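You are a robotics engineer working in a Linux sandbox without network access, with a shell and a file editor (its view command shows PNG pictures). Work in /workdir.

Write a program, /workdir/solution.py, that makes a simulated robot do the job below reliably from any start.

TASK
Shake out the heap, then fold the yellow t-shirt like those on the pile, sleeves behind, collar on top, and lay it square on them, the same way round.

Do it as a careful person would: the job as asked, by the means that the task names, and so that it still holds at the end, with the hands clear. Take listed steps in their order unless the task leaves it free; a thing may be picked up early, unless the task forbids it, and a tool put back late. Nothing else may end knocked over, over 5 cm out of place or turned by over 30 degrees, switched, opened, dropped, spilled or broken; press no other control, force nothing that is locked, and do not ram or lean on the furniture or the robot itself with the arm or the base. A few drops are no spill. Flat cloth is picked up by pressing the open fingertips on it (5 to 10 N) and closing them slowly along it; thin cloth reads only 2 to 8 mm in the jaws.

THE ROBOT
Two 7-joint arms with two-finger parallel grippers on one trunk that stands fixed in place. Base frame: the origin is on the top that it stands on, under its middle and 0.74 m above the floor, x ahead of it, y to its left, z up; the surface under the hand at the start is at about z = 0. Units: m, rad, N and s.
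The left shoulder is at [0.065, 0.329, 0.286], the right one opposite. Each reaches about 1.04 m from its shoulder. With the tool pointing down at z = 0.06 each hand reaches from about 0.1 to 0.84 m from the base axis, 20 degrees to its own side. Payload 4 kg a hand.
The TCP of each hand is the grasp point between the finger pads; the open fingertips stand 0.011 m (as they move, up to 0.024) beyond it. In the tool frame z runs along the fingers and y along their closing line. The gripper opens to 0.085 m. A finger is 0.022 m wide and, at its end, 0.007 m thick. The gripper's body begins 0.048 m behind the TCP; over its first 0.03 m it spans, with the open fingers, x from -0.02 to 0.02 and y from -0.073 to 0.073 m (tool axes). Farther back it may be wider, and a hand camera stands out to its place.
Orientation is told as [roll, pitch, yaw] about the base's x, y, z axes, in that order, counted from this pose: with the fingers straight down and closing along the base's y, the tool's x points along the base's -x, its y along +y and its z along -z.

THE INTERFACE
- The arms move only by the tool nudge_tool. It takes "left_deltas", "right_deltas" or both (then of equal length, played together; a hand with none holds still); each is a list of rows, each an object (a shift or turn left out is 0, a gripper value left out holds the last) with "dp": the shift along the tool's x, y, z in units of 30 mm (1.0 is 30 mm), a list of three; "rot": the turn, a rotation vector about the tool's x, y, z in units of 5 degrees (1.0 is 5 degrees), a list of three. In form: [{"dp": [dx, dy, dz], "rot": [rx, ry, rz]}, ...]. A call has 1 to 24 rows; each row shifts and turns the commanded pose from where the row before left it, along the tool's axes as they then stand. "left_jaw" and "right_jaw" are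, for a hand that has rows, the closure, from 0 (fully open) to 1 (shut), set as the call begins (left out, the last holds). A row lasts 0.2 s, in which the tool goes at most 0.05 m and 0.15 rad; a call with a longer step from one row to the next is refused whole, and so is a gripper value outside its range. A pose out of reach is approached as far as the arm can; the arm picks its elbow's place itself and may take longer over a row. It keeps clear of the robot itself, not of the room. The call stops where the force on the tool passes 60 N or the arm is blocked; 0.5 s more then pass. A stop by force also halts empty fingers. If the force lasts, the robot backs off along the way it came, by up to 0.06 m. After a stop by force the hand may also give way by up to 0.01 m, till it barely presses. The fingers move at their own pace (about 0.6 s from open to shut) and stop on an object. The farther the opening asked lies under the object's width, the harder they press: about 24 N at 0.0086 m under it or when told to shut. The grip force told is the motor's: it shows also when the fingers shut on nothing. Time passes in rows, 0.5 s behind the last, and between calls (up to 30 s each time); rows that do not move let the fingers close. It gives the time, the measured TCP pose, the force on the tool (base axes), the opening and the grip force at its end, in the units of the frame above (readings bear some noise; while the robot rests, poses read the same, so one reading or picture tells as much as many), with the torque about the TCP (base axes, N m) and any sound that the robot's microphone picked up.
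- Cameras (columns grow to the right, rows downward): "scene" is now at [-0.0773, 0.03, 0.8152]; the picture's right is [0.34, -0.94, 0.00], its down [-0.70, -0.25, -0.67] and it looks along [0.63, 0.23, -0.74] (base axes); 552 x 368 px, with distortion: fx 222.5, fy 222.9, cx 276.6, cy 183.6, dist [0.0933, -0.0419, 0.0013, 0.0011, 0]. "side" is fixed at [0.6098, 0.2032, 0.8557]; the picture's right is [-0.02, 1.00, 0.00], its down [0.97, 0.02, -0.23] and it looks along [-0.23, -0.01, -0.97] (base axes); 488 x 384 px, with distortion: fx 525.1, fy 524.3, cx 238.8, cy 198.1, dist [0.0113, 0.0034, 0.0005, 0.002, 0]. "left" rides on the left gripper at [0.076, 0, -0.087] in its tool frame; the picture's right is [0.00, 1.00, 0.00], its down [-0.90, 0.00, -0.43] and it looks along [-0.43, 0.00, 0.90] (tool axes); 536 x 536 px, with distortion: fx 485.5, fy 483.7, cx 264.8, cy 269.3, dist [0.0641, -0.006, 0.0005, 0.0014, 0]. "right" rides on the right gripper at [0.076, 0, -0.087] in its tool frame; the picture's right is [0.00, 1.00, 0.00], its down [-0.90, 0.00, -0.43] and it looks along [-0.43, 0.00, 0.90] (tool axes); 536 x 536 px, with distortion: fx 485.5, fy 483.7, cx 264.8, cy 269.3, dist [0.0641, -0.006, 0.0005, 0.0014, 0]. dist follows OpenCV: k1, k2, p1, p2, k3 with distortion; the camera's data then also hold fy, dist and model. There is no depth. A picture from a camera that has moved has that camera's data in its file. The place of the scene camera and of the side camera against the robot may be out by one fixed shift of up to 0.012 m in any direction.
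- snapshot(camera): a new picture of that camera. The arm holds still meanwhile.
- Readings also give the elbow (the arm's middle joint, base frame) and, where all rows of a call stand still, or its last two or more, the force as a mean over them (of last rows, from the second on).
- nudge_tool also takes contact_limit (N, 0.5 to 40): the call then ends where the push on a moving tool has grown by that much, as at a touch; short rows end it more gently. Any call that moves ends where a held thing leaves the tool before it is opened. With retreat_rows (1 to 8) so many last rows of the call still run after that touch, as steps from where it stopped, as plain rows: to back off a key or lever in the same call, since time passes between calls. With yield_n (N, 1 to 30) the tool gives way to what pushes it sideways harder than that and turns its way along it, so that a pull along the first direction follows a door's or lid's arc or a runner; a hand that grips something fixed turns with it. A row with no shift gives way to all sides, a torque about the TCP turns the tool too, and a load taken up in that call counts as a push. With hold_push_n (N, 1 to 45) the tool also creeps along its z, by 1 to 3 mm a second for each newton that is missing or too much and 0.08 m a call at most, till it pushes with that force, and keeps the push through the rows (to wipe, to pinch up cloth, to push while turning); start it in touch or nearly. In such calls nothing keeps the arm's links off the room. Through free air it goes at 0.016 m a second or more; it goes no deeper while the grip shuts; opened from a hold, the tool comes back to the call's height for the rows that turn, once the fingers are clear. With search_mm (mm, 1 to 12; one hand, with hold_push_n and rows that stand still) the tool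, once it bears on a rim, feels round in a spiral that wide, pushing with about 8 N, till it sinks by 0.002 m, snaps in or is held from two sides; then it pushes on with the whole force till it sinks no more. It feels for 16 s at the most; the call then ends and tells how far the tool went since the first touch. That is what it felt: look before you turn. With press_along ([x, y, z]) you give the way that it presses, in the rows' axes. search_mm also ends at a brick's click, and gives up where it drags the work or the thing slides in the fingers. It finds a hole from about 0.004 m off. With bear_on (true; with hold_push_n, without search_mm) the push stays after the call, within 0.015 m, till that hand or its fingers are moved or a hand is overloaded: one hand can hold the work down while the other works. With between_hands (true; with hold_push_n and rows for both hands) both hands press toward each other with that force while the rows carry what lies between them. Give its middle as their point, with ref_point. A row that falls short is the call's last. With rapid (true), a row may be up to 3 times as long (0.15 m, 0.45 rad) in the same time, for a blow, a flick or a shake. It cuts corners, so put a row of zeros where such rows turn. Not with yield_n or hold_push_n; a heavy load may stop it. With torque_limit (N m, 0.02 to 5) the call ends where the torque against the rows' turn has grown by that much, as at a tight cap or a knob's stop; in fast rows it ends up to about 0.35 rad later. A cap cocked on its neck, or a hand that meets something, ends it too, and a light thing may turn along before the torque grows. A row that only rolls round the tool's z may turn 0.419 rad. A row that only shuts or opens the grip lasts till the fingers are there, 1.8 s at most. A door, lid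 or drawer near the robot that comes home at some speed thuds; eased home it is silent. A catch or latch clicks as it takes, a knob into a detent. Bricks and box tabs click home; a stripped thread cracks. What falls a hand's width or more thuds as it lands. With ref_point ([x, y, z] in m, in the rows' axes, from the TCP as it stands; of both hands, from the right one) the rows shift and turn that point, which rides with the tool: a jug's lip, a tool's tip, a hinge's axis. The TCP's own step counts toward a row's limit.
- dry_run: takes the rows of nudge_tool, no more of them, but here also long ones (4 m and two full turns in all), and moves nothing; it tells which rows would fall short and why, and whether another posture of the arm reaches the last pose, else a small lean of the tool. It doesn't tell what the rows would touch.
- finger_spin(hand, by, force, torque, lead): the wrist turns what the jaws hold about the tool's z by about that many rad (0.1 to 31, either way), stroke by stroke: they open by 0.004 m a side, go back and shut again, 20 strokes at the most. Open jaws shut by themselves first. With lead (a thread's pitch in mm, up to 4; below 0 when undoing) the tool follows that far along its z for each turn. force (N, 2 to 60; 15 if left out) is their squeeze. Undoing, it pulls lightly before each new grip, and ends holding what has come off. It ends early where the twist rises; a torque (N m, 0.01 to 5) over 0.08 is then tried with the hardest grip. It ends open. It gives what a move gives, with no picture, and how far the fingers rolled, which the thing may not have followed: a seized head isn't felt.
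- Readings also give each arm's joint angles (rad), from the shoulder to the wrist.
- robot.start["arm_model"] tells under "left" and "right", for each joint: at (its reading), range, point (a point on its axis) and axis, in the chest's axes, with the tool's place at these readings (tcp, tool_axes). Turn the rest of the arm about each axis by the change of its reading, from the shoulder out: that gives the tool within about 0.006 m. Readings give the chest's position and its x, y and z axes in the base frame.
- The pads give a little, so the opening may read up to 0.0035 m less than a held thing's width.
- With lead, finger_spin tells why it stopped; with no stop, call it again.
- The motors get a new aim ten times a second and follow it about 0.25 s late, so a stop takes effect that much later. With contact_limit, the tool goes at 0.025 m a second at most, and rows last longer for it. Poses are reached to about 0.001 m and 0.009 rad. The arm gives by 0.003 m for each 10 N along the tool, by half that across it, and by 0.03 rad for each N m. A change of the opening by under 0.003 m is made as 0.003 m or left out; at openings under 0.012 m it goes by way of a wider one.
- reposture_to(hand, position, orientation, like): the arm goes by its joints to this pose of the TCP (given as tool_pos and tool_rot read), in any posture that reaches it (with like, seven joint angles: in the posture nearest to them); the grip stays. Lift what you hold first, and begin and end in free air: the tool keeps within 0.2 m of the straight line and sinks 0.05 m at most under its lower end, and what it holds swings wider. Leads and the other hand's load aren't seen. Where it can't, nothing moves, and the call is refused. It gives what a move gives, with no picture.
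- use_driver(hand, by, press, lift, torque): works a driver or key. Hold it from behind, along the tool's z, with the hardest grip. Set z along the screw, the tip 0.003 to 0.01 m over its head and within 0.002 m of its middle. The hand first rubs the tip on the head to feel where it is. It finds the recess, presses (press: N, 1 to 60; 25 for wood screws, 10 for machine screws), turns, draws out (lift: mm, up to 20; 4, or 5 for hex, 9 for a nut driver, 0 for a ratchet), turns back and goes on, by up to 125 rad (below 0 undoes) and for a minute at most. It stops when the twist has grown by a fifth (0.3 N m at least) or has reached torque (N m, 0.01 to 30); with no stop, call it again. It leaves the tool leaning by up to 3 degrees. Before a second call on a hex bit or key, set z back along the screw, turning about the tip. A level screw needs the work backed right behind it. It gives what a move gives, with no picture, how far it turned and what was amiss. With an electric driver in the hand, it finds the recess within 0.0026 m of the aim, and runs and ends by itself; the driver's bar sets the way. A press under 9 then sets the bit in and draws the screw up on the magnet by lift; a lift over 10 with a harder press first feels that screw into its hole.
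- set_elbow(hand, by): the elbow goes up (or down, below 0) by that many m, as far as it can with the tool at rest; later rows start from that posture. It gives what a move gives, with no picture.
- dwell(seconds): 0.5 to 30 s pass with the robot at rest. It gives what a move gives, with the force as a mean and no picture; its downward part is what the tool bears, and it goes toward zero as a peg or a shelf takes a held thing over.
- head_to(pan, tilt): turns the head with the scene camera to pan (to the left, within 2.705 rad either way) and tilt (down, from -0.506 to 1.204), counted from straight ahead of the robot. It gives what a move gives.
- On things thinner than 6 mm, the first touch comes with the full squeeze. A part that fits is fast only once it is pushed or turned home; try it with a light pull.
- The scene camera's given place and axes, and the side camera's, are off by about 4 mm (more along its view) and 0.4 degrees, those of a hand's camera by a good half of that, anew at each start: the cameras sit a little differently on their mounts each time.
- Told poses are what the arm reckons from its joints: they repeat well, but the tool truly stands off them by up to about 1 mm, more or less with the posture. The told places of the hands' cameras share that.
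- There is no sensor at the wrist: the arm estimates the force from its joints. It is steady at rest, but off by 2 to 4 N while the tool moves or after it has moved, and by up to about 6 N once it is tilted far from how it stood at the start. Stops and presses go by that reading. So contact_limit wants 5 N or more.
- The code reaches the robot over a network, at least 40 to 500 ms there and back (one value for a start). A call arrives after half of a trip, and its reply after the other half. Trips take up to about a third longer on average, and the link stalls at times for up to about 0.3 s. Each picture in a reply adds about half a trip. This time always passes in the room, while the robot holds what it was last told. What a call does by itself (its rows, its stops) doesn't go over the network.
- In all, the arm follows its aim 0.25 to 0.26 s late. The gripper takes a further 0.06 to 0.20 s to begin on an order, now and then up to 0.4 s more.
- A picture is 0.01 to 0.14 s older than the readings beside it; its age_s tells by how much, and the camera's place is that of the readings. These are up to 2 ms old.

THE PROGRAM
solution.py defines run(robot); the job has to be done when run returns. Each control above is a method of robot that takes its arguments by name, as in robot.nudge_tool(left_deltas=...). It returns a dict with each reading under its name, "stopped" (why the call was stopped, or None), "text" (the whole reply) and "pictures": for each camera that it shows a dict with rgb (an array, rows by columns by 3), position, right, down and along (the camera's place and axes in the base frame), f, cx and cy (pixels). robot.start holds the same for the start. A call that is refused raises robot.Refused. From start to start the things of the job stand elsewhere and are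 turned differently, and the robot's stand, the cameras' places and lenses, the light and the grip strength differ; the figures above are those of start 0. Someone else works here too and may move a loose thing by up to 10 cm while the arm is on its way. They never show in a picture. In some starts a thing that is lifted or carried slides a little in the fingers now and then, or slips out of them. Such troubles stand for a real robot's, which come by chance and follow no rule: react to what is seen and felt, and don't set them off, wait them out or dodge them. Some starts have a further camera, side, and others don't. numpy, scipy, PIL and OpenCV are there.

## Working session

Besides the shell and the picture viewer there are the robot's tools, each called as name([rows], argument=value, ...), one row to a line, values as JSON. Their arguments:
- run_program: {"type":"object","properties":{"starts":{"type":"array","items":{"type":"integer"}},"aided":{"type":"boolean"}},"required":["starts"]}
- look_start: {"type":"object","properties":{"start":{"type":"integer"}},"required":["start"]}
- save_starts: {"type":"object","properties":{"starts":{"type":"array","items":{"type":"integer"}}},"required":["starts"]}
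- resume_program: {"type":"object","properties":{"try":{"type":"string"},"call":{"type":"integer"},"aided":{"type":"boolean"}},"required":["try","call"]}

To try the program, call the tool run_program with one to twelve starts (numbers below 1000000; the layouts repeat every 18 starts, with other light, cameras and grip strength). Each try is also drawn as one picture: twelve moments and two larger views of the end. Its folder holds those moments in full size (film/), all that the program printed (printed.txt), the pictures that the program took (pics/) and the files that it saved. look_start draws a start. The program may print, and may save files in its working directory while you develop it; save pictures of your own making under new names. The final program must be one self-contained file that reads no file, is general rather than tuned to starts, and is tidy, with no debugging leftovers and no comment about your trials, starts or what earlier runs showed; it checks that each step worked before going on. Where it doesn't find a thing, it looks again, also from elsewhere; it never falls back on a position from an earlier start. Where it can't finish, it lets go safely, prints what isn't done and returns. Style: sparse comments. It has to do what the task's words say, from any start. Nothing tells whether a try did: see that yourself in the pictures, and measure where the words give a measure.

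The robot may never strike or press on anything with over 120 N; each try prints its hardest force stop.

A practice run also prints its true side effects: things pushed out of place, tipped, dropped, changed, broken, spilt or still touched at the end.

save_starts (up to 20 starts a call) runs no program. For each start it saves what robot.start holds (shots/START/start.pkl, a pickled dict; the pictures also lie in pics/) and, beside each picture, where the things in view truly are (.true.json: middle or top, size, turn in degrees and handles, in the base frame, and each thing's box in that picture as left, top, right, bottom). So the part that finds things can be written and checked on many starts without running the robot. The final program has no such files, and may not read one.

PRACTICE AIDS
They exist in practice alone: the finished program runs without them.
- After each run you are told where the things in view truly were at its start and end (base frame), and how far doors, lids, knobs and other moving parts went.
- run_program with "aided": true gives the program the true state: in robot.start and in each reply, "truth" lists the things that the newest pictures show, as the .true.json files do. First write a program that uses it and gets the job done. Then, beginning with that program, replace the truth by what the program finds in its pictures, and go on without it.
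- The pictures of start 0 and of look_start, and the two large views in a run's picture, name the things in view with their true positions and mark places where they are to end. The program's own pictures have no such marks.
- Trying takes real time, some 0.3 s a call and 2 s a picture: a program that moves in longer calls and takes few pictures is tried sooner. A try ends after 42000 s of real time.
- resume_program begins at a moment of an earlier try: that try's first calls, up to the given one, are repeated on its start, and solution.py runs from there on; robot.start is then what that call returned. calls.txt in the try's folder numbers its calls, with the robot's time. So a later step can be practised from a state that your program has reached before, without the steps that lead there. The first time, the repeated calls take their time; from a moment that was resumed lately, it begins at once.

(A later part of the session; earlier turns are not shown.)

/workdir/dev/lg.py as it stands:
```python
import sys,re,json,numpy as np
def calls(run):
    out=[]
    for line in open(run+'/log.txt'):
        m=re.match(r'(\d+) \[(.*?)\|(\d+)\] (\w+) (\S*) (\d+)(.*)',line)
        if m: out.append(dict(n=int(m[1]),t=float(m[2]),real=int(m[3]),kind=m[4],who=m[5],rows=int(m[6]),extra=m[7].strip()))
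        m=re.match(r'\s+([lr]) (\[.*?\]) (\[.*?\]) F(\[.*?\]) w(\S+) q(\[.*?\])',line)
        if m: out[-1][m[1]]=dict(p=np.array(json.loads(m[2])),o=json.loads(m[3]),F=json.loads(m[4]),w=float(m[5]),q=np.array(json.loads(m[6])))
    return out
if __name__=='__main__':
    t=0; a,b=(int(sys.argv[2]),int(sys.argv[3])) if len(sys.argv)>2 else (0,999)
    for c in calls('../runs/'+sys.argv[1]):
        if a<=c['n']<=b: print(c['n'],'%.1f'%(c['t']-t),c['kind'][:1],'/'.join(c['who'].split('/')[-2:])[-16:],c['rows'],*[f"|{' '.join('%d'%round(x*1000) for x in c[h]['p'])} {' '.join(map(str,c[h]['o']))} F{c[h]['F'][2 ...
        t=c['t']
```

View /workdir/dev/v/b.png

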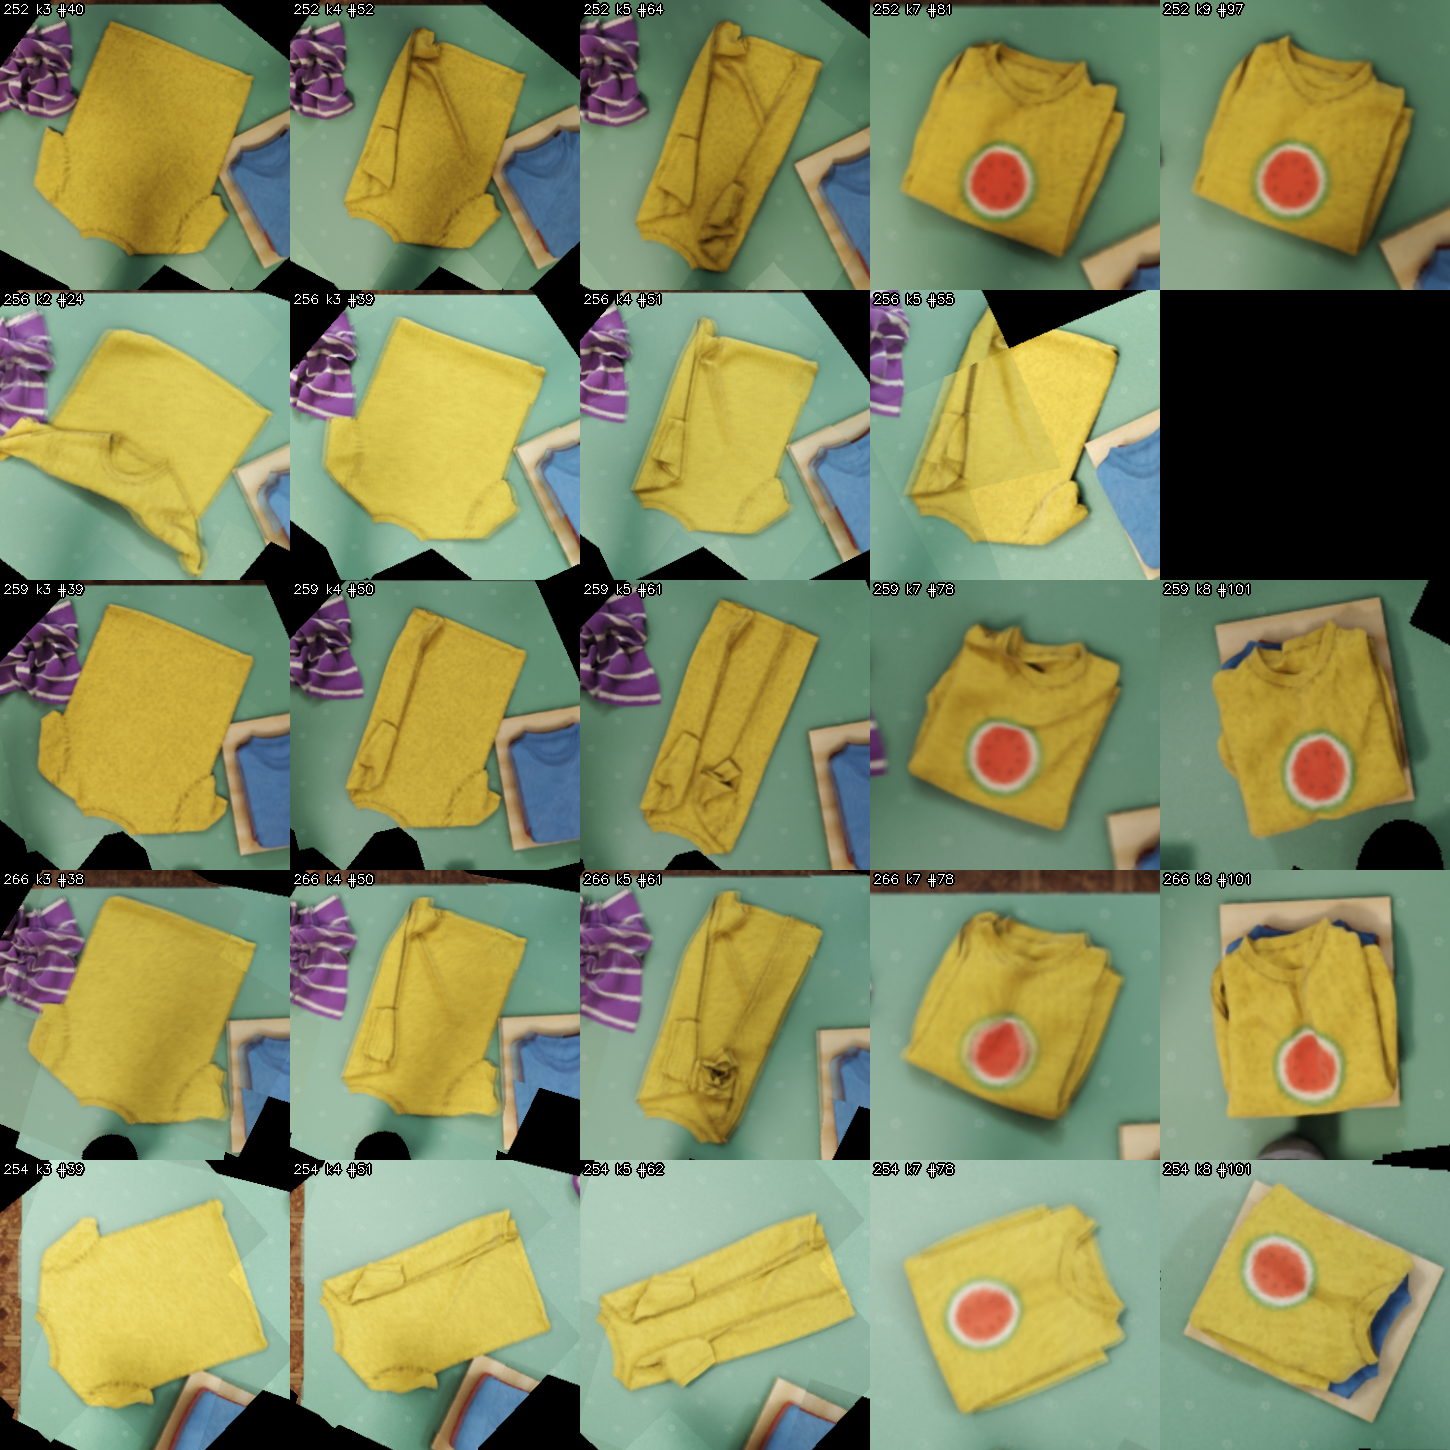

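View /workdir/dev/v/a.png

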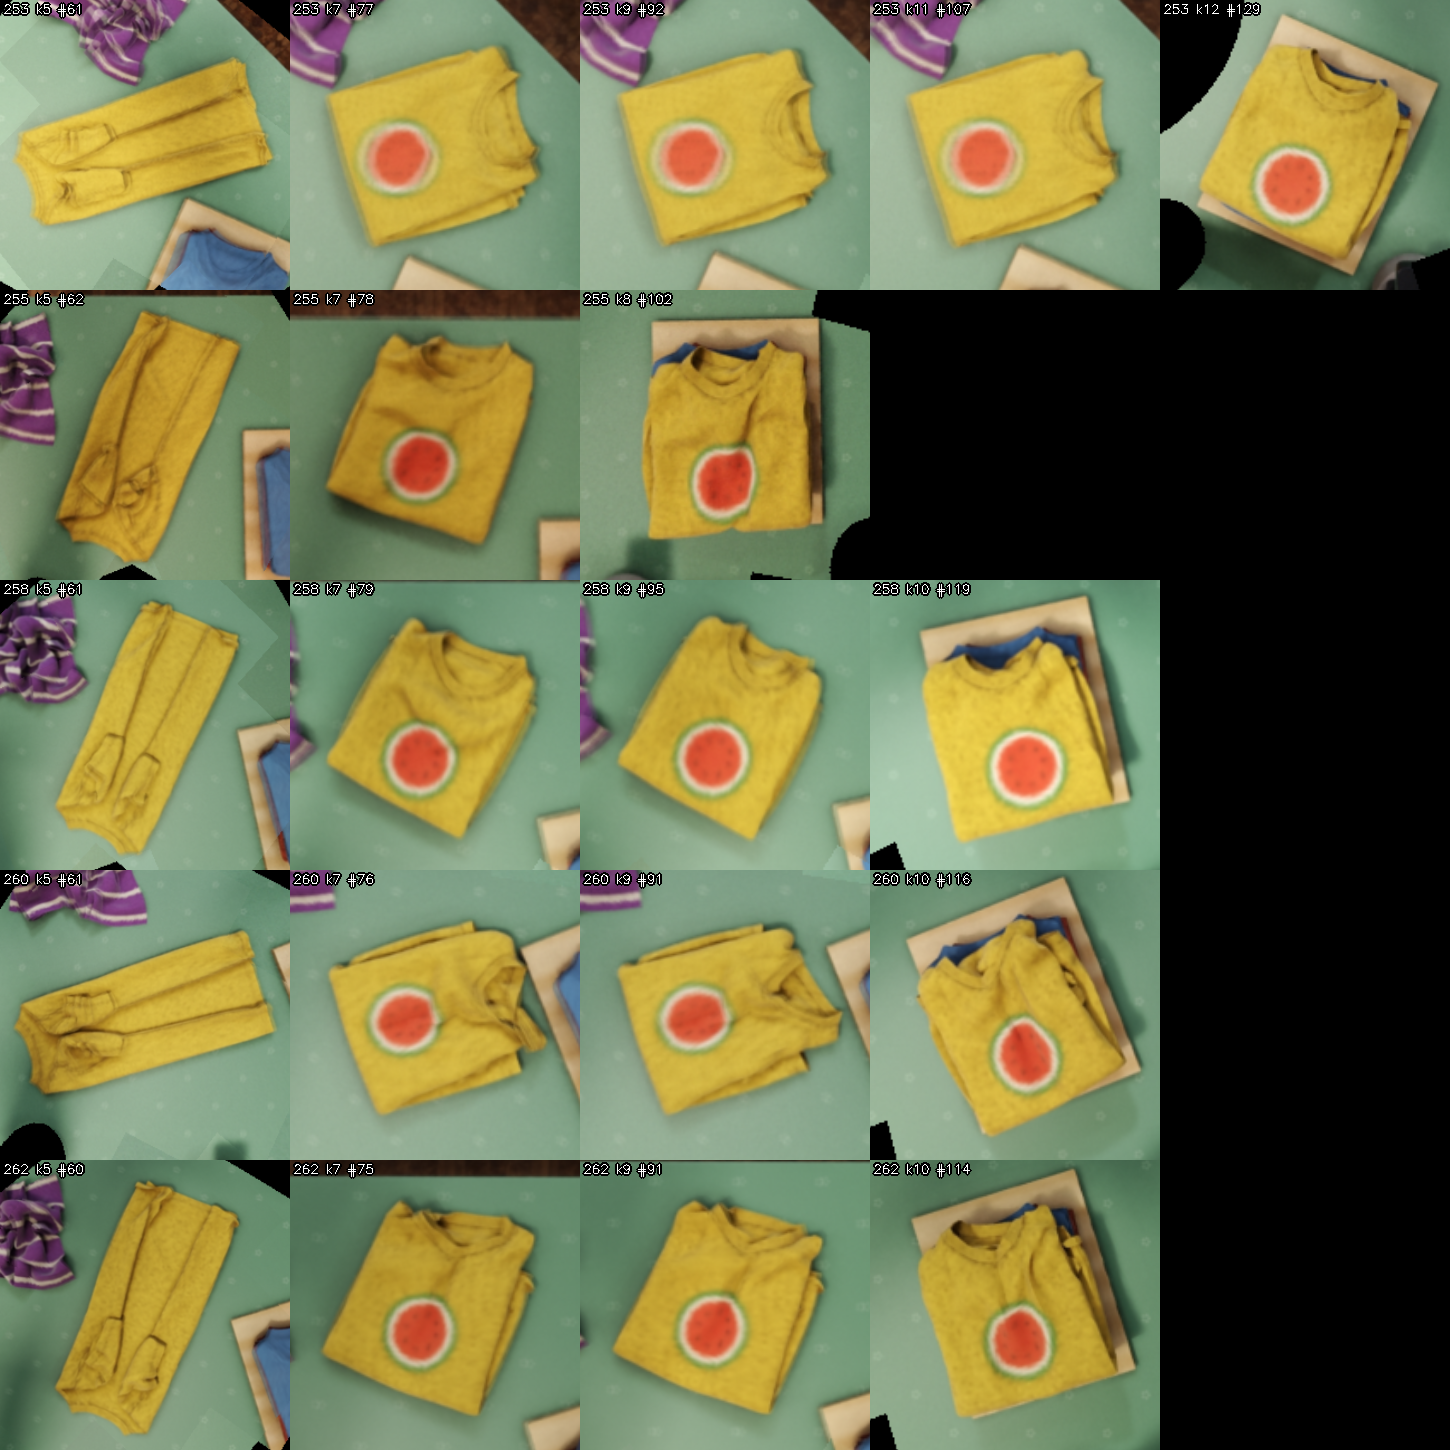

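```bash
cd /workdir/dev; cat t5.py; python3 t5.py 012; echo; python3 t5.py 011; echo; python3 t5.py 009
```

```text
# side folds: hand attitude against the result
from vl import *
from lg import calls
def Q(x): return np.r_[x['p'],np.radians(x['o'])]
for run in sorted(glob.glob(f'../runs/{sys.argv[1]}_start*')):
    C=calls(run); lines=open(run+'/log.txt').read().split('\n'); 
    notes=[];n=0
    for l in lines:
        m=re.match(r'(\d+) ',l)
        if m: n=int(m[1])
        m=re.match(r'# frame \[(.*?)\] (\S+) sides \[(.*?)\] \[(.*?)\]',l)
        if m: notes.append((n,Frame(vec(*map(float,m[1].split())),heading(math.radians(float(m[2])))),[list(map(int,m[k].split())) for k in (3,4)]))
        m=re.match(r'# cloth .* hem \S+ \[(.*?)\] (\S+) True',l)
        if m: notes.append((n,Frame(vec(*map(float,m[1].split())),heading(math.radians(float(m[2])))),None))
    for i,c in enumerate(C):
        if not c['who'].endswith('fold_in/fold_over'): continue
        before=[x for x in notes if x[0]<c['n']][-1]; after=[x for x in notes if x[0]>c['n']]
        if not after or after[0][2] is None: continue
        f=before[1]; out=[]
        for h in 'lr':
            q0,q1=Q(C[i-1][h]),Q(c[h]); s0,t0=f.local(fingertips(q0)[:2]); s1,t1=f.local(fingertips(q1)[:2]); side=np.sign(t0); inward=-side*f.across
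            off=math.degrees((q0[3]+math.pi/2-bearing(inward)+math.pi/2)%math.pi-math.pi/2)*side
            res=after[0][2][0 if side>0 else 1]; k=int(round((s0-0.02)/0.04))
            out.append((s0,'%s s%3.0f t%3.0f>%3.0f off%4.0f lean in%3.0f>%3.0f hemward%3.0f>%3.0f z%3.0f w%.1f>%.1f => %3d %3d'%(h,s0*1e3,side*t0*1e3,side*t1*1e3,off,math.degrees(q0[4:]@inward),math.degrees(q1[4:]@inward),math.degrees(q0[4:]@f.way),math.degrees(q1[4:]@f.way),fingertips(q1)[2]*1e3,C[i-1][h]['w']*1e3,c[h]['w']*1e3,res[k],res[min(k+1,9)])))
        print(run[-3:],'%+d'%side,' | '.join(x[1] for x in sorted(out)))
252 +1 r s 20 t138> 53 off  68 lean in-28>-13 hemward 13> 16 z 13 w3.2>3.2 =>  97 102 | l s351 t162> 41 off  -1 lean in  4>-15 hemward -0> -7 z 21 w3.6>3.6 =>  92  90
252 -1 r s 21 t125> 70 off   1 lean in  5> -5 hemward -0> 10 z 12 w2.4>2.4 => 100 104 | l s347 t170> 33 off   1 lean in  4>-17 hemward  0>  1 z 21 w2.8>2.4 =>  95  93
253 +1 r s 22 t141> 50 off -23 lean in -2> -0 hemward-16>-14 z 12 w2.6>2.6 => 100 100 | l s338 t167> 35 off   0 lean in  4> -6 hemward  1> -0 z 18 w3.5>3.5 =>  90  90
253 -1 r s 22 t134> 54 off   0 lean in  5> -5 hemward -0>  0 z 11 w2.9>2.9 =>  98  97 | l s339 t174> 24 off -24 lean in -4>  2 hemward-21>-19 z 22 w3.5>3.2 =>  87  84
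254 +1 r s 26 t139> 50 off -45 lean in-12> -2 hemward-17>-14 z 11 w2.0>2.0 => 103 105 | l s347 t157> 46 off   1 lean in  4>-17 hemward  1>  1 z 18 w3.7>3.7 =>  90  86
254 -1 r s 23 t130> 52 off   0 lean in  5>-17 hemward -0> -1 z 14 w2.7>2.4 =>  96  98 | l s363 t139> 54 off   0 lean in  5>-17 hemward  1>  0 z 20 w4.1>4.1 =>  85  85
255 +1 r s 19 t141> 50 off  23 lean in -4>  3 hemward 21> 19 z 12 w2.6>2.6 =>  80  84 | l s344 t167> 35 off   0 lean in  4> -6 hemward -5> -5 z 20 w6.9>2.3 =>  94  91
255 -1 r s 20 t132> 62 off  -0 lean in  5> -5 hemward  0> -0 z 10 w2.6>2.6 =>  98  99 | l s330 t185> 16 off  23 lean in  3>  0 hemward  7> -4 z 20 w3.3>2.6 =>  94  91
256 +1 r s 17 t137> 54 off  46 lean in-13> -3 hemward 17> 15 z 16 w4.8>4.4 => 103 104 | l s337 t162> 38 off  -0 lean in  5>-17 hemward  0> -0 z 21 w4.0>3.6 =>  85  81
258 +1 r s 17 t143> 48 off  23 lean in -5> -9 hemward 21> 19 z 13 w3.2>2.9 =>  94  99 | l s328 t169> 35 off   0 lean in  4>-17 hemward -0>  0 z 21 w3.2>2.9 =>  88  87
258 -1 r s 21 t132> 52 off   1 lean in  5>-17 hemward -0>  0 z 12 w2.9>2.9 =>  93  94 | l s342 t174> 24 off  -0 lean in  4>-17 hemward  0>  0 z 20 w3.2>2.9 =>  88  87
259 +1 r s 21 t140> 51 off  23 lean in -1> -2 hemward 11>  9 z  9 w2.7>2.7 =>  92  97 | l s360 t154> 46 off  -1 lean in  4> -5 hemward -6> -5 z 21 w3.6>3.6 =>  87  86
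259 -1 r s 21 t132> 58 off   0 lean in  5> -5 hemward  0> -0 z 10 w4.4>3.6 => 100  98 | l s338 t190>  7 off  11 lean in  4> -5 hemward  2> -0 z 17 w2.4>2.4 =>  94  92
260 +1 r s 23 t137> 56 off  -0 lean in  4>-17 hemward -0>  0 z 12 w3.6>3.6 =>  93  95 | l s345 t164> 39 off  11 lean in  5> -7 hemward  2>-10 z 21 w3.6>3.2 =>  85  85
260 -1 r s 22 t134> 48 off  -0 lean in  4>-18 hemward  0> -0 z 15 w2.1>2.1 =>  96  96 | l s339 t185>  7 off -12 lean in -0>-12 hemward-26>-26 z 26 w2.1>2.1 =>  88  86
261 +1 r s 17 t134> 55 off  22 lean in -0> -2 hemward 12>  9 z 10 w4.3>4.1 =>  95  95 | l s333 t164> 38 off  -1 lean in  4> -6 hemward  0> -0 z 19 w4.1>4.1 =>  83  80
261 -1 r s 20 t128> 60 off  -0 lean in  5> -6 hemward  0>  0 z 10 w4.1>4.1 =>  92  97 | l s338 t177> 19 off  -1 lean in  5> -6 hemward  0>  0 z 19 w2.9>2.9 =>  90  87
262 +1 r s 17 t139> 51 off  23 lean in -5>-10 hemward 21> 19 z 14 w2.3>2.1 =>  98 101 | l s331 t173> 29 off   0 lean in  5>-17 hemward  1> -0 z 21 w3.2>3.2 =>  92  91
262 -1 r s 20 t131> 58 off   0 lean in  4>-17 hemward  0>  1 z 14 w2.3>2.3 =>  96  99 | l s342 t172> 28 off   0 lean in  4>-17 hemward  0> -0 z 20 w3.2>3.2 =>  92  89
263 +1 r s 16 t137> 51 off  23 lean in -2>  0 hemward 16> 15 z 10 w3.2>2.9 =>  82  87 | l s335 t175> 27 off   0 lean in  5> -5 hemward  1>  0 z 19 w2.9>2.9 =>  85  81
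263 -1 r s 22 t131> 52 off  -0 lean in  5> -5 hemward  0> -0 z  9 w2.4>2.4 =>  98  98 | l s341 t179> 18 off  -0 lean in  4> -5 hemward  1> -0 z 19 w2.9>2.4 =>  87  86
266 +1 r s 21 t137> 55 off  46 lean in-20> -8 hemward 23> 16 z 14 w3.2>3.2 =>  87  94 | l s342 t179> 24 off   0 lean in  4> -5 hemward  0>-17 z 22 w3.2>2.8 =>  89  86
266 -1 r s 19 t132> 55 off  -0 lean in  5> -8 hemward -0>  4 z 12 w2.3>2.3 => 105 102 | l s330 t197>  4 off  35 lean in  3>-20 hemward  2> -6 z 24 w2.3>2.3 =>  92  89

235 +1 r s 24 t136> 63 off -23 lean in -2>-14 hemward-16> -1 z  9 w2.3>2.3 =>  99 104 | l s338 t161> 38 off  -0 lean in  4>-14 hemward  1> -1 z 19 w4.2>4.2 =>  93  93
235 -1 r s 23 t131> 71 off  -0 lean in  5>-15 hemward -0> -0 z 11 w2.3>2.3 => 105 104 | l s352 t156> 47 off -23 lean in -4>-14 hemward-20>  1 z 21 w4.6>4.2 =>  80  75
236 +1 r s 22 t141> 61 off -46 lean in-13> -6 hemward-17> -0 z  8 w1.6>1.6 =>  88  92 | l s340 t167> 34 off  -0 lean in  4> -5 hemward -0> -0 z 16 w3.6>3.2 =>  79  77
236 -1 r s 22 t131> 57 off  -1 lean in  5> -6 hemward -0> -0 z  9 w3.6>3.6 =>  89  95 | l s323 t172> 18 off   0 lean in  5> -5 hemward  1>  0 z 19 w2.8>2.4 =>  86  82
238 +1 r s 19 t138> 65 off  46 lean in-13> -8 hemward 16>  7 z 10 w3.2>3.2 =>  77  73 | l s310 t194>  5 off   0 lean in  5> -5 hemward -0>  0 z 18 w3.6>3.2 =>  91  94
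238 -1 r s 21 t130> 67 off  -0 lean in  5> -6 hemward -0> -1 z  8 w2.7>2.7 =>  89  92 | l s345 t174> 26 off  -0 lean in  4> -6 hemward  0>  0 z 19 w3.2>3.2 =>  92  91
241 +1 r s 21 t138> 65 off  23 lean in -0>-14 hemward 12>  0 z 10 w3.6>3.6 =>  83  84 | l s330 t170> 33 off   0 lean in  4>-14 hemward  0>  0 z 19 w3.6>2.8 =>  88  88
241 -1 r s 19 t132> 66 off  -0 lean in  4>-14 hemward  0>  0 z 10 w2.4>2.4 =>  94  94 | l s342 t173> 23 off  -0 lean in  4>-14 hemward  0>  0 z 18 w2.8>2.8 =>  91  89
241 +1 r s 18 t129> 75 off  22 lean in  2>-15 hemward  6>  0 z 10 w3.2>3.2 =>  81  80 | l s342 t153> 54 off  -1 lean in  4>-14 hemward  0>  0 z 20 w3.2>2.8 =>  82  78
241 -1 r s 20 t130> 65 off  -0 lean in  4>-14 hemward  0> -0 z 11 w2.4>2.4 =>  90  94 | l s338 t187>  5 off  -0 lean in  4>-14 hemward  0> -0 z 18 w2.4>2.4 =>  93  92
242 +1 r s 23 t137> 64 off   0 lean in  4> -6 hemward -0>  0 z  8 w2.9>2.9 => 103 103 | l s346 t165> 37 off  11 lean in  3>  1 hemward  6> -3 z 19 w3.6>3.6 =>  87  84
242 -1 r s 21 t132> 62 off   0 lean in  5> -5 hemward -0>  0 z 10 w2.5>2.5 =>  98  96 | l s339 t181> 16 off  -0 lean in  4>-12 hemward-26> -2 z 20 w3.2>2.9 =>  88  87
243 +1 r s 17 t139> 63 off  22 lean in -1>-14 hemward 11>  1 z  9 w3.6>3.6 =>  70  65 | l s343 t162> 42 off  -1 lean in  4>-14 hemward  0> -0 z 20 w3.2>2.8 =>  88  87
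244 +1 r s 21 t137> 66 off  23 lean in -2> -5 hemward 16>  0 z 10 w3.2>2.9 =>  61  63 | l s352 t168> 36 off   0 lean in  4> -6 hemward  1> -0 z 18 w4.3>4.1 =>  92  95
244 +1 r s 17 t138> 65 off  23 lean in -3> -5 hemward 16>  0 z  9 w2.9>2.3 =>  87  88 | l s346 t164> 41 off   0 lean in  4> -5 hemward  0>  0 z 18 w3.5>3.5 =>  91  93
244 -1 r s 22 t134> 63 off  -0 lean in  5> -5 hemward -0>  0 z  9 w2.3>2.3 =>  97  98 | l s309 t211>-12 off  23 lean in  4> -5 hemward  2>  0 z 19 w1.7>1.7 =>  89  88
245 +1 r s 18 t137> 63 off  22 lean in -3>-14 hemward 16>  0 z  8 w3.2>3.2 =>  96  83 | l s340 t171> 34 off  -0 lean in  5>-14 hemward  1>  0 z 20 w3.6>3.6 =>  89  90
245 -1 r s 22 t131> 71 off  -0 lean in  5>-14 hemward -1> -0 z 10 w3.2>3.2 =>  95  98 | l s348 t170> 29 off  -0 lean in  4>-14 hemward  1> -0 z 19 w3.6>3.6 =>  90  87
245 +1 r s 19 t139> 63 off  23 lean in -2>-15 hemward 16> -0 z  9 w2.3>2.3 =>  93  99 | l s330 t166> 39 off   1 lean in  4>-14 hemward  0>  0 z 20 w3.6>3.2 =>  95  91
245 -1 r s 23 t134> 72 off  -0 lean in  4>-14 hemward  0>  0 z 11 w3.2>3.2 => 100 101 | l s345 t157> 44 off  -0 lean in  4>-14 hemward  0>  0 z 18 w3.2>3.2 =>  93  93
247 +1 r s 20 t136> 66 off  46 lean in-17>-15 hemward 21>  0 z 10 w3.6>3.6 =>  82  76 | l s316 t170> 32 off   0 lean in  5>-14 hemward  1>  0 z 20 w2.8>2.8 =>  95  97
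247 -1 r s 20 t128> 74 off   0 lean in  5> -7 hemward  0> -3 z  9 w3.1>3.1 =>  87  91 | l s339 t182> 23 off   0 lean in  4>-14 hemward  0> -0 z 19 w2.5>2.5 =>  96  93
249 +1 r s 16 t142> 57 off  23 lean in -4>-15 hemward 21>  0 z  8 w2.3>2.3 => 104 103 | l s340 t178> 29 off  -1 lean in  4>-14 hemward  1>  1 z 20 w2.8>2.8 =>  89  87
249 -1 r s 22 t129> 68 off  -0 lean in  5>-14 hemward -0>  0 z  8 w2.8>2.3 => 104 100 | l s344 t168> 31 off   0 lean in  4>-14 hemward  0> -1 z 20 w3.7>3.7 =>  88  84
250 +1 r s 22 t133> 69 off  -0 lean in  4> -5 hemward -0> -0 z 10 w3.6>3.6 =>  89  90 | l s346 t153> 47 off  -0 lean in  5>  1 hemward  0> -3 z 19 w6.7>3.6 =>  92  92
250 -1 r s 23 t132> 70 off   0 lean in  4> -6 hemward -1> -0 z 10 w3.2>2.7 =>  97  96 | l s329 t181> 20 off   0 lean in  5>-12 hemward-26> -2 z 19 w2.3>2.3 =>  88  90
251 +1 r s 16 t138> 64 off  23 lean in -2>-14 hemward 16>  0 z 10 w3.2>2.9 =>  80  86 | l s348 t155> 49 off   0 lean in  4>-14 hemward -0>  0 z 20 w4.0>3.6 =>  91  92
251 -1 r s 21 t129> 72 off -23 lean in  5>-14 hemward -2>  0 z 10 w3.6>3.6 =>  87  90 | l s355 t164> 38 off  -0 lean in  4>-14 hemward -1> -1 z 19 w3.2>3.2 =>  94  91

216 +1 r s  4 t153> 38 off  75 lean in-33>-29 hemward 14> -0 z 16 w3.6>3.6 =>  51  58 | l s343 t165> 27 off   0 lean in  4>-27 hemward  0> -6 z 16 w3.2>2.9 =>  72  75
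216 -1 r s 18 t130> 59 off   0 lean in  5> -2 hemward -0> 11 z 14 w2.9>2.9 =>  79  82 | l s346 t170> 21 off   0 lean in  4>-28 hemward  0> -0 z 15 w3.6>3.2 =>  87  86
218 +1 r s 35 t140> 51 off -49 lean in-17>-29 hemward-20> -0 z 17 w3.6>3.6 =>  78  83 | l s309 t184>  8 off   0 lean in  4>-29 hemward  1> -0 z 15 w3.6>3.6 =>  89  92
218 -1 r s 19 t130> 63 off  -0 lean in  5>-20 hemward -0> -5 z 15 w4.8>4.4 =>  89  88 | l s337 t162> 31 off  -0 lean in  5>-28 hemward  1> -0 z 17 w4.0>4.0 =>  89  89
219 +1 r s  5 t142> 47 off  25 lean in -5>-29 hemward 21>  1 z 13 w2.7>2.4 =>  78  80 | l s329 t186>  7 off   0 lean in  5>-29 hemward  1>  1 z 16 w3.6>3.6 =>  81  81
219 -1 l s 15 t135> 51 off   0 lean in  4>-29 hemward  0>  0 z 13 w2.4>2.4 =>  89  89 | r s323 t184>  7 off  34 lean in  2>-25 hemward  7> -9 z 16 w4.8>4.5 =>  77  73
221 +1 r s  8 t141> 49 off  25 lean in -5>-29 hemward 20> -0 z 14 w2.8>2.8 =>  76  80 | l s317 t169> 22 off  23 lean in  2>-25 hemward  7> -6 z 17 w3.6>3.6 =>  81  82
221 -1 r s 16 t132> 59 off  -1 lean in  5>-23 hemward  1> -3 z 16 w3.6>3.6 =>  94  91 | l s301 t186>  8 off  34 lean in -3>-29 hemward 11> -0 z 18 w4.0>4.0 =>  79  77
222 +1 r s 10 t136> 53 off  24 lean in -4>-29 hemward 21>  0 z 15 w3.6>3.6 =>  80  79 | l s335 t167> 27 off   0 lean in  4>-29 hemward  0>  0 z 16 w3.9>3.6 =>  89  90
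222 -1 r s 18 t130> 58 off  -0 lean in  5>-27 hemward  0>  6 z 14 w4.5>3.9 =>  90  91 | l s342 t174> 20 off  -0 lean in  4>-29 hemward  0> -0 z 15 w3.1>3.1 =>  87  88
225 +1 r s 10 t137> 54 off  24 lean in -3>-28 hemward 16> -0 z 15 w3.2>3.2 =>  82  80 | l s326 t159> 33 off   0 lean in  4>-28 hemward  0> -0 z 16 w4.1>3.5 =>  87  85
225 -1 r s 19 t129> 63 off  -0 lean in  5>-29 hemward  0>  0 z 15 w2.7>2.7 =>  94  94 | l s342 t174> 16 off  -0 lean in  5>-29 hemward  0>  0 z 16 w3.5>3.2 =>  87  85
228 +1 r s  4 t150> 38 off  49 lean in-17>-29 hemward 20>  0 z 14 w4.1>3.6 =>  61  60 | l s327 t183>  9 off   0 lean in  4>-29 hemward  0>  0 z 13 w3.6>3.6 =>  80  83
228 -1 r s 16 t119> 74 off  -1 lean in  5>-19 hemward  0>  2 z 14 w3.6>3.6 =>  78  80 | l s343 t155> 31 off   0 lean in  5>-28 hemward  0> -0 z 15 w4.4>4.4 =>  86  85
230 +1 r s  6 t137> 54 off  49 lean in-20>-29 hemward 23> -0 z 18 w3.0>3.0 =>  71  69 | l s339 t157> 34 off   0 lean in  5>-30 hemward -0>-16 z 19 w3.4>2.3 =>  85  73
230 -1 l s 18 t130> 60 off   1 lean in  4>-26 hemward  0>  6 z 16 w4.2>4.2 =>  89  91 | r s345 t169> 26 off  -0 lean in  4> -6 hemward  0>-17 z 17 w3.4>3.4 =>  92  91
232 +1 r s 20 t136> 58 off  -0 lean in  4>-29 hemward -0> -1 z 15 w3.1>2.8 =>  97 100 | l s322 t153> 38 off  23 lean in  4>-11 hemward  2>-12 z 15 w4.3>4.0 =>  89  88
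232 -1 r s 19 t129> 64 off  -1 lean in  4>-29 hemward -1>  0 z 17 w3.7>3.7 => 101  96 | l s351 t152> 42 off -12 lean in -2>-28 hemward-32>  1 z 17 w4.0>4.0 =>  83  85
```

```bash
cd /workdir/dev; cat v4.py t6.py pw.py t8.py seq.py; python3 pw.py 012 fold_across carry_packet
```

```text
from seq import *
from lg import calls
ims=[]
for S in sys.argv[3:]:
    run=f'../runs/{sys.argv[1]}_start{S}'; Ls=looks(run); k=int(sys.argv[2]); C=calls(run)
    A,B=Ls[k],Ls[k+1]; c=middle(A,0.004)
    for L in (A,B):
        d=Draw(rgbmap(L,0.004),c,0.29,1.2); d.text(f'{S} #{L[0].n}')
        for x in C:
            if A[0].n<x['n']<B[0].n and 'l' in x and x['l']['p'][2]<0.06:
                for h in 'lr':
                    q=np.r_[x[h]['p'],np.radians(x[h]['o'])]; p=fingertips(q); R=axes(q)
                    for s in (1,-1): d.line([p+s*R[:,1]*x[h]['w']/2+R[:,0]*0.011,p+s*R[:,1]*x[h]['w']/2-R[:,0]*0.011],(255,0,0) if x[h]['w']>0.02 else (0,0,255))
        ims.append(d)
sheet(ims,4)
# cross fold and carry: hand attitude in the frame of the line between the hands
from vl import *
from lg import calls
def Q(x): return np.r_[x['p'],np.radians(x['o'])]
for S in sys.argv[3:]:
    run=f'../runs/{sys.argv[1]}_start{S}'; C=calls(run); b=lay.truth(int(S)%18)['folded blue t-shirt']; P=Frame(np.array(b['centre'][:2]),heading(math.radians(b['yaw']+90)))
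    print(S)
    for c in C:
        if sys.argv[2] not in c['who'] or 'l' not in c or 'travel' in c['who'] or c['l']['w']>0.02 and 'let_go' not in c['who']: continue
        q={h:Q(c[h]) for h in 'lr'}; tip={h:fingertips(q[h]) for h in 'lr'}; line=unit((tip['l']-tip['r'])[:2]); way=-perp(line)
        s,t=P.local((tip['l']+tip['r'])[:2]/2)
        print('  %3d %-12s span %3.0f mid %4.0f %4.0f ang %4.0f'%(c['n'],c['who'].split('/')[-1],norm(tip['l']-tip['r'])*1e3,-s*1e3,t*1e3,math.degrees(wrap(bearing(way)-bearing(P.way)))),*['| z%3.0f off%4.0f fwd%4.0f left%4.0f w%4.1f'%(tip[h][2]*1e3,math.degrees((q[h][3]+math.pi/2-bearing(way)+math.pi/2)%math.pi-math.pi/2),math.degrees(q[h][4:]@way),math.degrees(q[h][4:]@line),c[h]['w']*1e3) for h in 'lr'],c['extra'][:60])
import sys,glob
from lg import *
for run in sorted(glob.glob('../runs/%s_start*'%sys.argv[1]),key=lambda s:int(s.split('start')[1])):
    C=calls(run); out=[]
    for i,c in enumerate(C):
        if c['who'].endswith('pinch') and c['rows']==5 and i+2<len(C) and C[i+1]['who'].endswith('pinch') and 'l' in c:
            n,m=C[i+1],C[i+2]; kind=[k for k in ('shake_out','lay_from_hem','fold_side','tuck_in','fold_across','carry_packet') if k in c['who']][0]
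            if kind in sys.argv[2:]: out.append(kind[-5:]+' '+' '.join(f"{h}[z{c[h]['p'][2]*1e3:.0f} F{c[h]['F'][2]:.0f}>{n[h]['F'][2]:.0f} w{n[h]['w']*1e3:.1f}>{m[h]['w']*1e3:.1f} q3 {c[h]['q'][2]:.1f}]" for h in 'lr'))
    print(run[-3:],' | '.join(out))
# packet pinch against the hem line of the strip
from vl import *
from lg import calls
def Q(x): return np.r_[x['p'],np.radians(x['o'])]
for run in sorted(glob.glob(f'../runs/{sys.argv[1]}_start*')):
    C=calls(run); n=0; F=[]; P=[]
    for l in open(run+'/log.txt'):
        m=re.match(r'(\d+) ',l)
        if m: n=int(m[1])
        m=re.match(r'# frame \[(.*?)\] (\S+) sides',l)
        if m: F.append((n,Frame(vec(*map(float,m[1].split())),heading(math.radians(float(m[2]))))))
        m=re.match(r'# packet \[(.*?)\] (\S+) size (\S+) (\S+) fill (\S+)',l)
        if m: P.append((n,vec(*map(float,m[1].split())),heading(math.radians(float(m[2]))),float(m[3])))
    k=[i for i,c in enumerate(C) if 'carry_packet' in c['who'] and c['who'].endswith('pinch') and c['l']['w']<0.02]
    if not k: continue
    c=C[k[0]]; f=[x for x in F if x[0]<c['n']][-1][1]; _,mid,u,L=[x for x in P if x[0]<c['n']][0]
    print(run[-3:],'fold s %3.0f top s %3.0f t %3.0f ang %2.0f'%(f.local(mid-u*L/2)[0]*1e3,f.local(mid+u*L/2)[0]*1e3,f.local(mid)[1]*1e3,math.degrees(wrap(bearing(u)-bearing(f.way)))),*['| s %3.0f t %3.0f w %.1f'%(*(np.array(f.local(fingertips(Q(c[h]))[:2]))*1e3),c[h]['w']*1e3) for h in 'lr'])
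# python3 seq.py RUN starts... : one row of top views per start
from vl import *
def looks(run):
    vs=[v for v in views(run) if v.camera in HANDS and 'look' in v.tag]
    return [vs[i:i+2] for i in range(0,len(vs)-1,2)]
def middle(L,z):
    m=blob(vote(L,yellow,z)[0]>0.5); return GRID[m].mean(0) if m.any() else vec(0.4,0)
if __name__=='__main__':
    rows=[]; first=int(os.environ.get('FIRST',3)); px=int(os.environ.get('PX',200))
    for S in sys.argv[2:]:
        Ls=looks(f'../runs/{sys.argv[1]}_start{S}')[first:]; row=[]
        for i,L in enumerate(Ls):
            c=middle(L,0.005); A=area(vote(L,yellow,0.005)[0]>0.5); half=0.3 if A>0.1 else 0.26 if A>0.065 else 0.18
            d=Draw(rgbmap(L[-1:] if i==len(Ls)-1 else L,0.06 if i==len(Ls)-1 else 0.005),c,half,(px+.5)*CELL/2/half); d.text(f'{S} #{L[0].n}'); row.append(d.im[:px,:px])
        rows.append(row)
    n=max(map(len,rows)); sheet([im for r in rows for im in r+[r[0]*0]*(n-len(r))],n)Traceback (most recent call last):
  File "/workdir/dev/pw.py", line 7, in <module>
    n,m=C[i+1],C[i+2]; kind=[k for k in ('shake_out','lay_from_hem','fold_side','tuck_in','fold_across','carry_packet') if k in c['who']][0]
                            ~~~~~~~~~~~~~~~~~~~~~~~~~~~~~~~~~~~~~~~~~~~~~~~~~~~~~~~~~~~~~~~~~~~~~~~~~~~~~~~~~~~~~~~~~~~~~~~~~~~~~~~~~~~~~^^^
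IndexError: list index out of range
```

```bash
cd /workdir/dev; sed -i "s/'fold_across','carry_packet') if/'fold_across','carry_packet','lay_from_collar') if/" pw.py; python3 pw.py 012 fold_across carry_packet lay_from_collar; python3 t6.py 012 fold_across 252 253 254 255 258 259 260 261 262 263 266 | cut -c1-170; python3 t8.py 012
```

```text
252 cross l[z25 F3>7 w4.0>3.6 q3 -0.0] r[z25 F5>6 w4.0>4.0 q3 -0.0] | acket l[z26 F6>10 w6.8>39.6 q3 -0.4] r[z28 F5>7 w9.6>39.6 q3 0.1] | acket l[z25 F4>10 w7.6>6.4 q3 -0.1] r[z27 F1>7 w8.4>8.4 q3 0.2] | ollar l[z84 F2>5 w22.8>3.2 q3 -0.3] r[z86 F4>5 w23.2>3.6 q3 0.2]
253 cross l[z30 F5>6 w4.8>4.5 q3 -0.0] r[z28 F3>7 w3.5>3.5 q3 -0.3] | acket l[z27 F4>13 w6.4>40.3 q3 0.1] r[z27 F4>8 w5.8>40.6 q3 0.0] | acket l[z28 F3>11 w7.0>40.3 q3 0.1] r[z28 F0>4 w6.1>40.0 q3 0.1] | acket l[z28 F4>11 w9.0>8.0 q3 0.1] r[z28 F2>6 w8.0>7.0 q3 0.1] | ollar l[z90 F-0>5 w22.7>2.9 q3 -0.1] r[z90 F0>4 w22.4>1.6 q3 -0.1]
254 cross l[z26 F4>6 w8.2>7.5 q3 0.0] r[z27 F4>8 w4.8>4.1 q3 0.1] | acket l[z25 F4>12 w9.2>8.2 q3 0.4] r[z25 F4>7 w8.2>7.5 q3 0.1] | ollar l[z83 F14>4 w23.1>5.1 q3 -2.7] r[z83 F17>6 w24.1>3.1 q3 -0.7]
255 cross l[z27 F2>7 w3.6>3.6 q3 0.1] r[z26 F7>9 w5.0>4.3 q3 -0.2] | acket l[z23 F4>16 w7.6>6.9 q3 0.0] r[z23 F4>17 w8.9>7.9 q3 0.4] | ollar l[z89 F3>3 w22.8>2.0 q3 -0.3] r[z88 F1>4 w22.4>1.3 q3 -0.3]
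256 ollar l[z29 F2>6 w22.0>1.6 q3 0.6] r[z28 F2>5 w21.6>0.0 q3 0.0] | ollar l[z27 F6>6 w1.6>21.6 q3 0.6] r[z27 F5>6 w0.0>22.0 q3 0.0]
258 cross l[z27 F2>5 w4.0>4.0 q3 0.2] r[z26 F5>7 w3.6>3.6 q3 -0.3] | acket l[z28 F4>12 w6.8>39.5 q3 0.1] r[z26 F4>10 w7.6>40.5 q3 0.2] | acket l[z28 F4>9 w8.0>7.6 q3 -0.3] r[z26 F3>10 w8.7>8.4 q3 0.4] | ollar l[z85 F6>7 w22.4>2.1 q3 -0.1] r[z86 F-0>5 w22.8>4.0 q3 0.1]
259 cross l[z27 F4>9 w2.4>2.4 q3 -0.0] r[z25 F6>11 w4.0>3.6 q3 -0.3] | acket l[z25 F4>11 w7.2>6.0 q3 0.1] r[z24 F2>12 w8.4>8.4 q3 0.4] | ollar l[z88 F1>4 w22.0>1.6 q3 -0.2] r[z86 F1>4 w23.2>0.0 q3 -0.6]
260 cross l[z27 F4>9 w3.2>3.2 q3 0.2] r[z28 F7>7 w4.0>3.2 q3 -0.4] | acket l[z30 F2>7 w8.0>39.9 q3 -0.5] r[z30 F1>3 w2.7>39.7 q3 0.1] | acket l[z31 F2>5 w7.1>7.1 q3 -0.3] r[z27 F0>5 w7.1>7.1 q3 0.1] | ollar l[z91 F-0>5 w22.1>3.2 q3 0.2] r[z90 F0>4 w22.1>4.4 q3 -0.8]
261 cross l[z28 F7>6 w2.9>2.9 q3 0.2] r[z26 F5>8 w7.2>6.5 q3 -0.0] | acket l[z27 F3>11 w7.7>6.5 q3 0.5] r[z26 F0>8 w8.4>7.7 q3 -0.1] | ollar l[z90 F0>2 w22.3>1.7 q3 0.4] r[z90 F0>4 w22.3>1.2 q3 0.2]
262 cross l[z26 F4>6 w3.6>3.2 q3 -0.2] r[z26 F5>8 w4.8>4.4 q3 -0.2] | acket l[z26 F0>5 w6.3>40.3 q3 -0.4] r[z23 F1>13 w8.4>40.3 q3 0.1] | acket l[z24 F2>10 w8.0>7.6 q3 -0.3] r[z24 F6>17 w7.1>6.7 q3 0.2] | ollar l[z83 F4>5 w22.9>2.1 q3 -0.1] r[z83 F1>3 w22.9>4.0 q3 0.4]
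263 cross l[z27 F6>7 w4.0>4.0 q3 -0.1] r[z26 F4>8 w5.6>5.3 q3 -0.2] | acket l[z24 F1>13 w7.2>6.7 q3 -0.3] r[z22 F3>12 w7.9>7.6 q3 0.4] | ollar l[z89 F0>4 w22.8>0.0 q3 0.5] r[z89 F2>5 w22.1>2.9 q3 0.1]
266 cross l[z28 F2>7 w3.2>3.2 q3 0.0] r[z27 F2>6 w2.8>2.8 q3 0.1] | acket l[z27 F4>10 w7.1>6.9 q3 -0.6] r[z28 F4>8 w8.5>7.6 q3 0.0] | ollar l[z92 F1>5 w23.2>3.9 q3 -0.1] r[z94 F1>4 w22.3>3.9 q3 -0.4]
252
   71 pinch        span 145 mid  111  333 ang  -53 | z  4 off -14 fwd   4 left  -7 w 4.0 | z  4 off   3 fwd   6 left   6 w 4.0 
   72 fold_over    span 147 mid  340   59 ang  -45 | z 19 off  12 fwd  -5 left  -5 w 3.6 | z 18 off  -5 fwd  -5 left   6 w 4.0 
   73 let_go       span 148 mid  371   20 ang  -45 | z 82 off  12 fwd  -5 left  -5 w29.6 | z 80 off  -5 fwd   1 left   8 w30.0 
253
   68 pinch        span 131 mid   73  341 ang  -51 | z  9 off  16 fwd   0 left  22 w 4.8 | z  8 off  21 fwd  -2 left  22 w 3.5 
   69 fold_over    span 135 mid  324   72 ang  -41 | z 21 off -17 fwd  -3 left  14 w 4.5 | z 22 off -23 fwd   2 left  20 w 3.5 
   70 let_go       span 136 mid  357   35 ang  -41 | z 87 off -17 fwd  -2 left  14 w30.4 | z 88 off -23 fwd   2 left  20 w30.4 
254
   69 pinch        span 137 mid -397   70 ang   39 | z  4 off   5 fwd   7 left  -4 w 8.2 | z  5 off  22 fwd   1 left  12 w 4.8 
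   70 fold_over    span 139 mid -131  327 ang   51 | z 16 off  -7 fwd   9 left  -5 w 7.5 | z 13 off -24 fwd  -1 left  11 w 4.1 
   71 let_go       span 140 mid  -95  361 ang   51 | z 80 off  -7 fwd  18 left  -2 w30.3 | z 77 off -24 fwd  -1 left  11 w29.9 
255
   69 pinch        span 141 mid  -22  350 ang  -26 | z  9 off -15 fwd  -2 left -32 w 3.6 | z  4 off   2 fwd   6 left   1 w 5.0 
   70 fold_over    span 144 mid  308  204 ang  -20 | z 20 off  13 fwd   1 left -30 w 3.6 | z 12 off  -4 fwd  -6 left   1 w 4.3 
   71 let_go       span 145 mid  352  184 ang  -20 | z 87 off  13 fwd   1 left -30 w29.7 | z 72 off  -4 fwd  -7 left   1 w30.4 
258
   69 pinch        span 134 mid   44  370 ang  -42 | z  6 off  -7 fwd   5 left -17 w 4.0 | z  4 off  -1 fwd   7 left   0 w 3.6 
   70 fold_over    span 136 mid  336  148 ang  -32 | z 19 off   6 fwd  -3 left -15 w 4.0 | z 15 off   0 fwd  -5 left   0 w 3.6 
   71 let_go       span 138 mid  375  119 ang  -32 | z 83 off   6 fwd   2 left -13 w30.0 | z 77 off   1 fwd  -8 left   7 w29.6 
259
   68 pinch        span 138 mid   19  342 ang  -34 | z  9 off -14 fwd  -1 left -31 w 2.4 | z  3 off   3 fwd   6 left   1 w 4.0 
   69 fold_over    span 142 mid  338  150 ang  -27 | z 19 off  13 fwd   1 left -30 w 2.4 | z 12 off  -4 fwd  -5 left   0 w 3.6 
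   70 let_go       span 144 mid  379  125 ang  -28 | z 86 off  14 fwd   1 left -30 w30.4 | z 72 off  -3 fwd  -6 left   0 w30.4 
260
   69 pinch        span 133 mid  122  540 ang  -97 | z  7 off  14 fwd  12 left -23 w 3.2 | z  6 off -15 fwd   2 left -16 w 4.0 
   70 fold_over    span 136 mid   93  162 ang  -92 | z 23 off -13 fwd -11 left -25 w 3.2 | z 18 off  15 fwd  18 left  -0 w 3.2 
   71 let_go       span 137 mid   90  113 ang  -91 | z 89 off -15 fwd  -6 left -27 w30.0 | z 87 off  14 fwd  30 left  10 w30.4 
261
   72 pinch        span 128 mid -128  337 ang  -16 | z  7 off -17 fwd   1 left -17 w 2.9 | z  4 off  -0 fwd   6 left   5 w 7.2 
   73 fold_over    span 132 mid  228  235 ang  -15 | z 23 off  16 fwd  -1 left -15 w 2.9 | z 17 off  -1 fwd  -5 left   5 w 6.5 
   74 let_go       span 132 mid  276  222 ang  -14 | z 89 off  15 fwd  -1 left -15 w29.5 | z 81 off  -2 fwd  -5 left   5 w30.5 
262
   67 pinch        span 144 mid   77  356 ang  -44 | z  5 off -13 fwd   3 left -12 w 3.6 | z  4 off   4 fwd   6 left   1 w 4.8 
   68 fold_over    span 146 mid  353  124 ang  -36 | z 18 off  13 fwd  -3 left  -9 w 3.2 | z 15 off  -4 fwd  -5 left   0 w 4.4 
   69 let_go       span 147 mid  391   93 ang  -36 | z 79 off  14 fwd   3 left  -8 w30.4 | z 78 off  -4 fwd  -9 left   7 w30.4 
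263
   70 pinch        span 126 mid  -30  362 ang  -25 | z  7 off -15 fwd   2 left -17 w 4.0 | z  4 off   2 fwd   6 left   6 w 5.6 
   71 fold_over    span 128 mid  311  218 ang  -20 | z 17 off  14 fwd  -2 left -14 w 4.0 | z 15 off  -3 fwd  -5 left   6 w 5.3 
   72 let_go       span 128 mid  356  199 ang  -20 | z 81 off  14 fwd   4 left -12 w30.0 | z 78 off  -3 fwd  -6 left   5 w30.0 
266
   68 pinch        span 136 mid   12  344 ang  -29 | z  7 off  -7 fwd   4 left -22 w 3.2 | z  9 off  21 fwd  -7 left  35 w 2.8 
   69 fold_over    span 137 mid  344  188 ang  -20 | z 18 off   6 fwd  -3 left -20 w 3.2 | z 18 off -22 fwd   7 left  34 w 2.8 
   70 let_go       span 137 mid  389  167 ang  -20 | z 85 off   6 fwd  -3 left -20 w29.9 | z 87 off -22 fwd   7 left  34 w29.9 
252 fold s 196 top s -26 t   1 ang  1 | s  35 t  66 w 6.8 | s  39 t -60 w 9.6
253 fold s 200 top s -19 t   4 ang -2 | s  34 t  72 w 6.4 | s  41 t -60 w 5.8
254 fold s 195 top s -32 t   2 ang  1 | s  39 t  73 w 9.2 | s  36 t -53 w 8.2
255 fold s 194 top s -37 t  -1 ang  3 | s  40 t  64 w 7.6 | s  36 t -57 w 8.9
258 fold s 202 top s -18 t   3 ang -5 | s  34 t  62 w 6.8 | s  48 t -64 w 7.6
259 fold s 205 top s -13 t   3 ang -2 | s  49 t  68 w 7.2 | s  56 t -62 w 8.4
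260 fold s 185 top s -39 t   0 ang -1 | s  32 t  65 w 8.0 | s  39 t -65 w 2.7
261 fold s 195 top s -26 t   1 ang -1 | s  36 t  67 w 7.7 | s  40 t -62 w 8.4
262 fold s 194 top s -39 t   3 ang -1 | s  32 t  65 w 6.3 | s  36 t -60 w 8.4
263 fold s 193 top s -34 t  -3 ang -2 | s  34 t  53 w 7.2 | s  40 t -61 w 7.9
266 fold s 199 top s -21 t   2 ang -2 | s  32 t  64 w 7.1 | s  40 t -60 w 8.5
```

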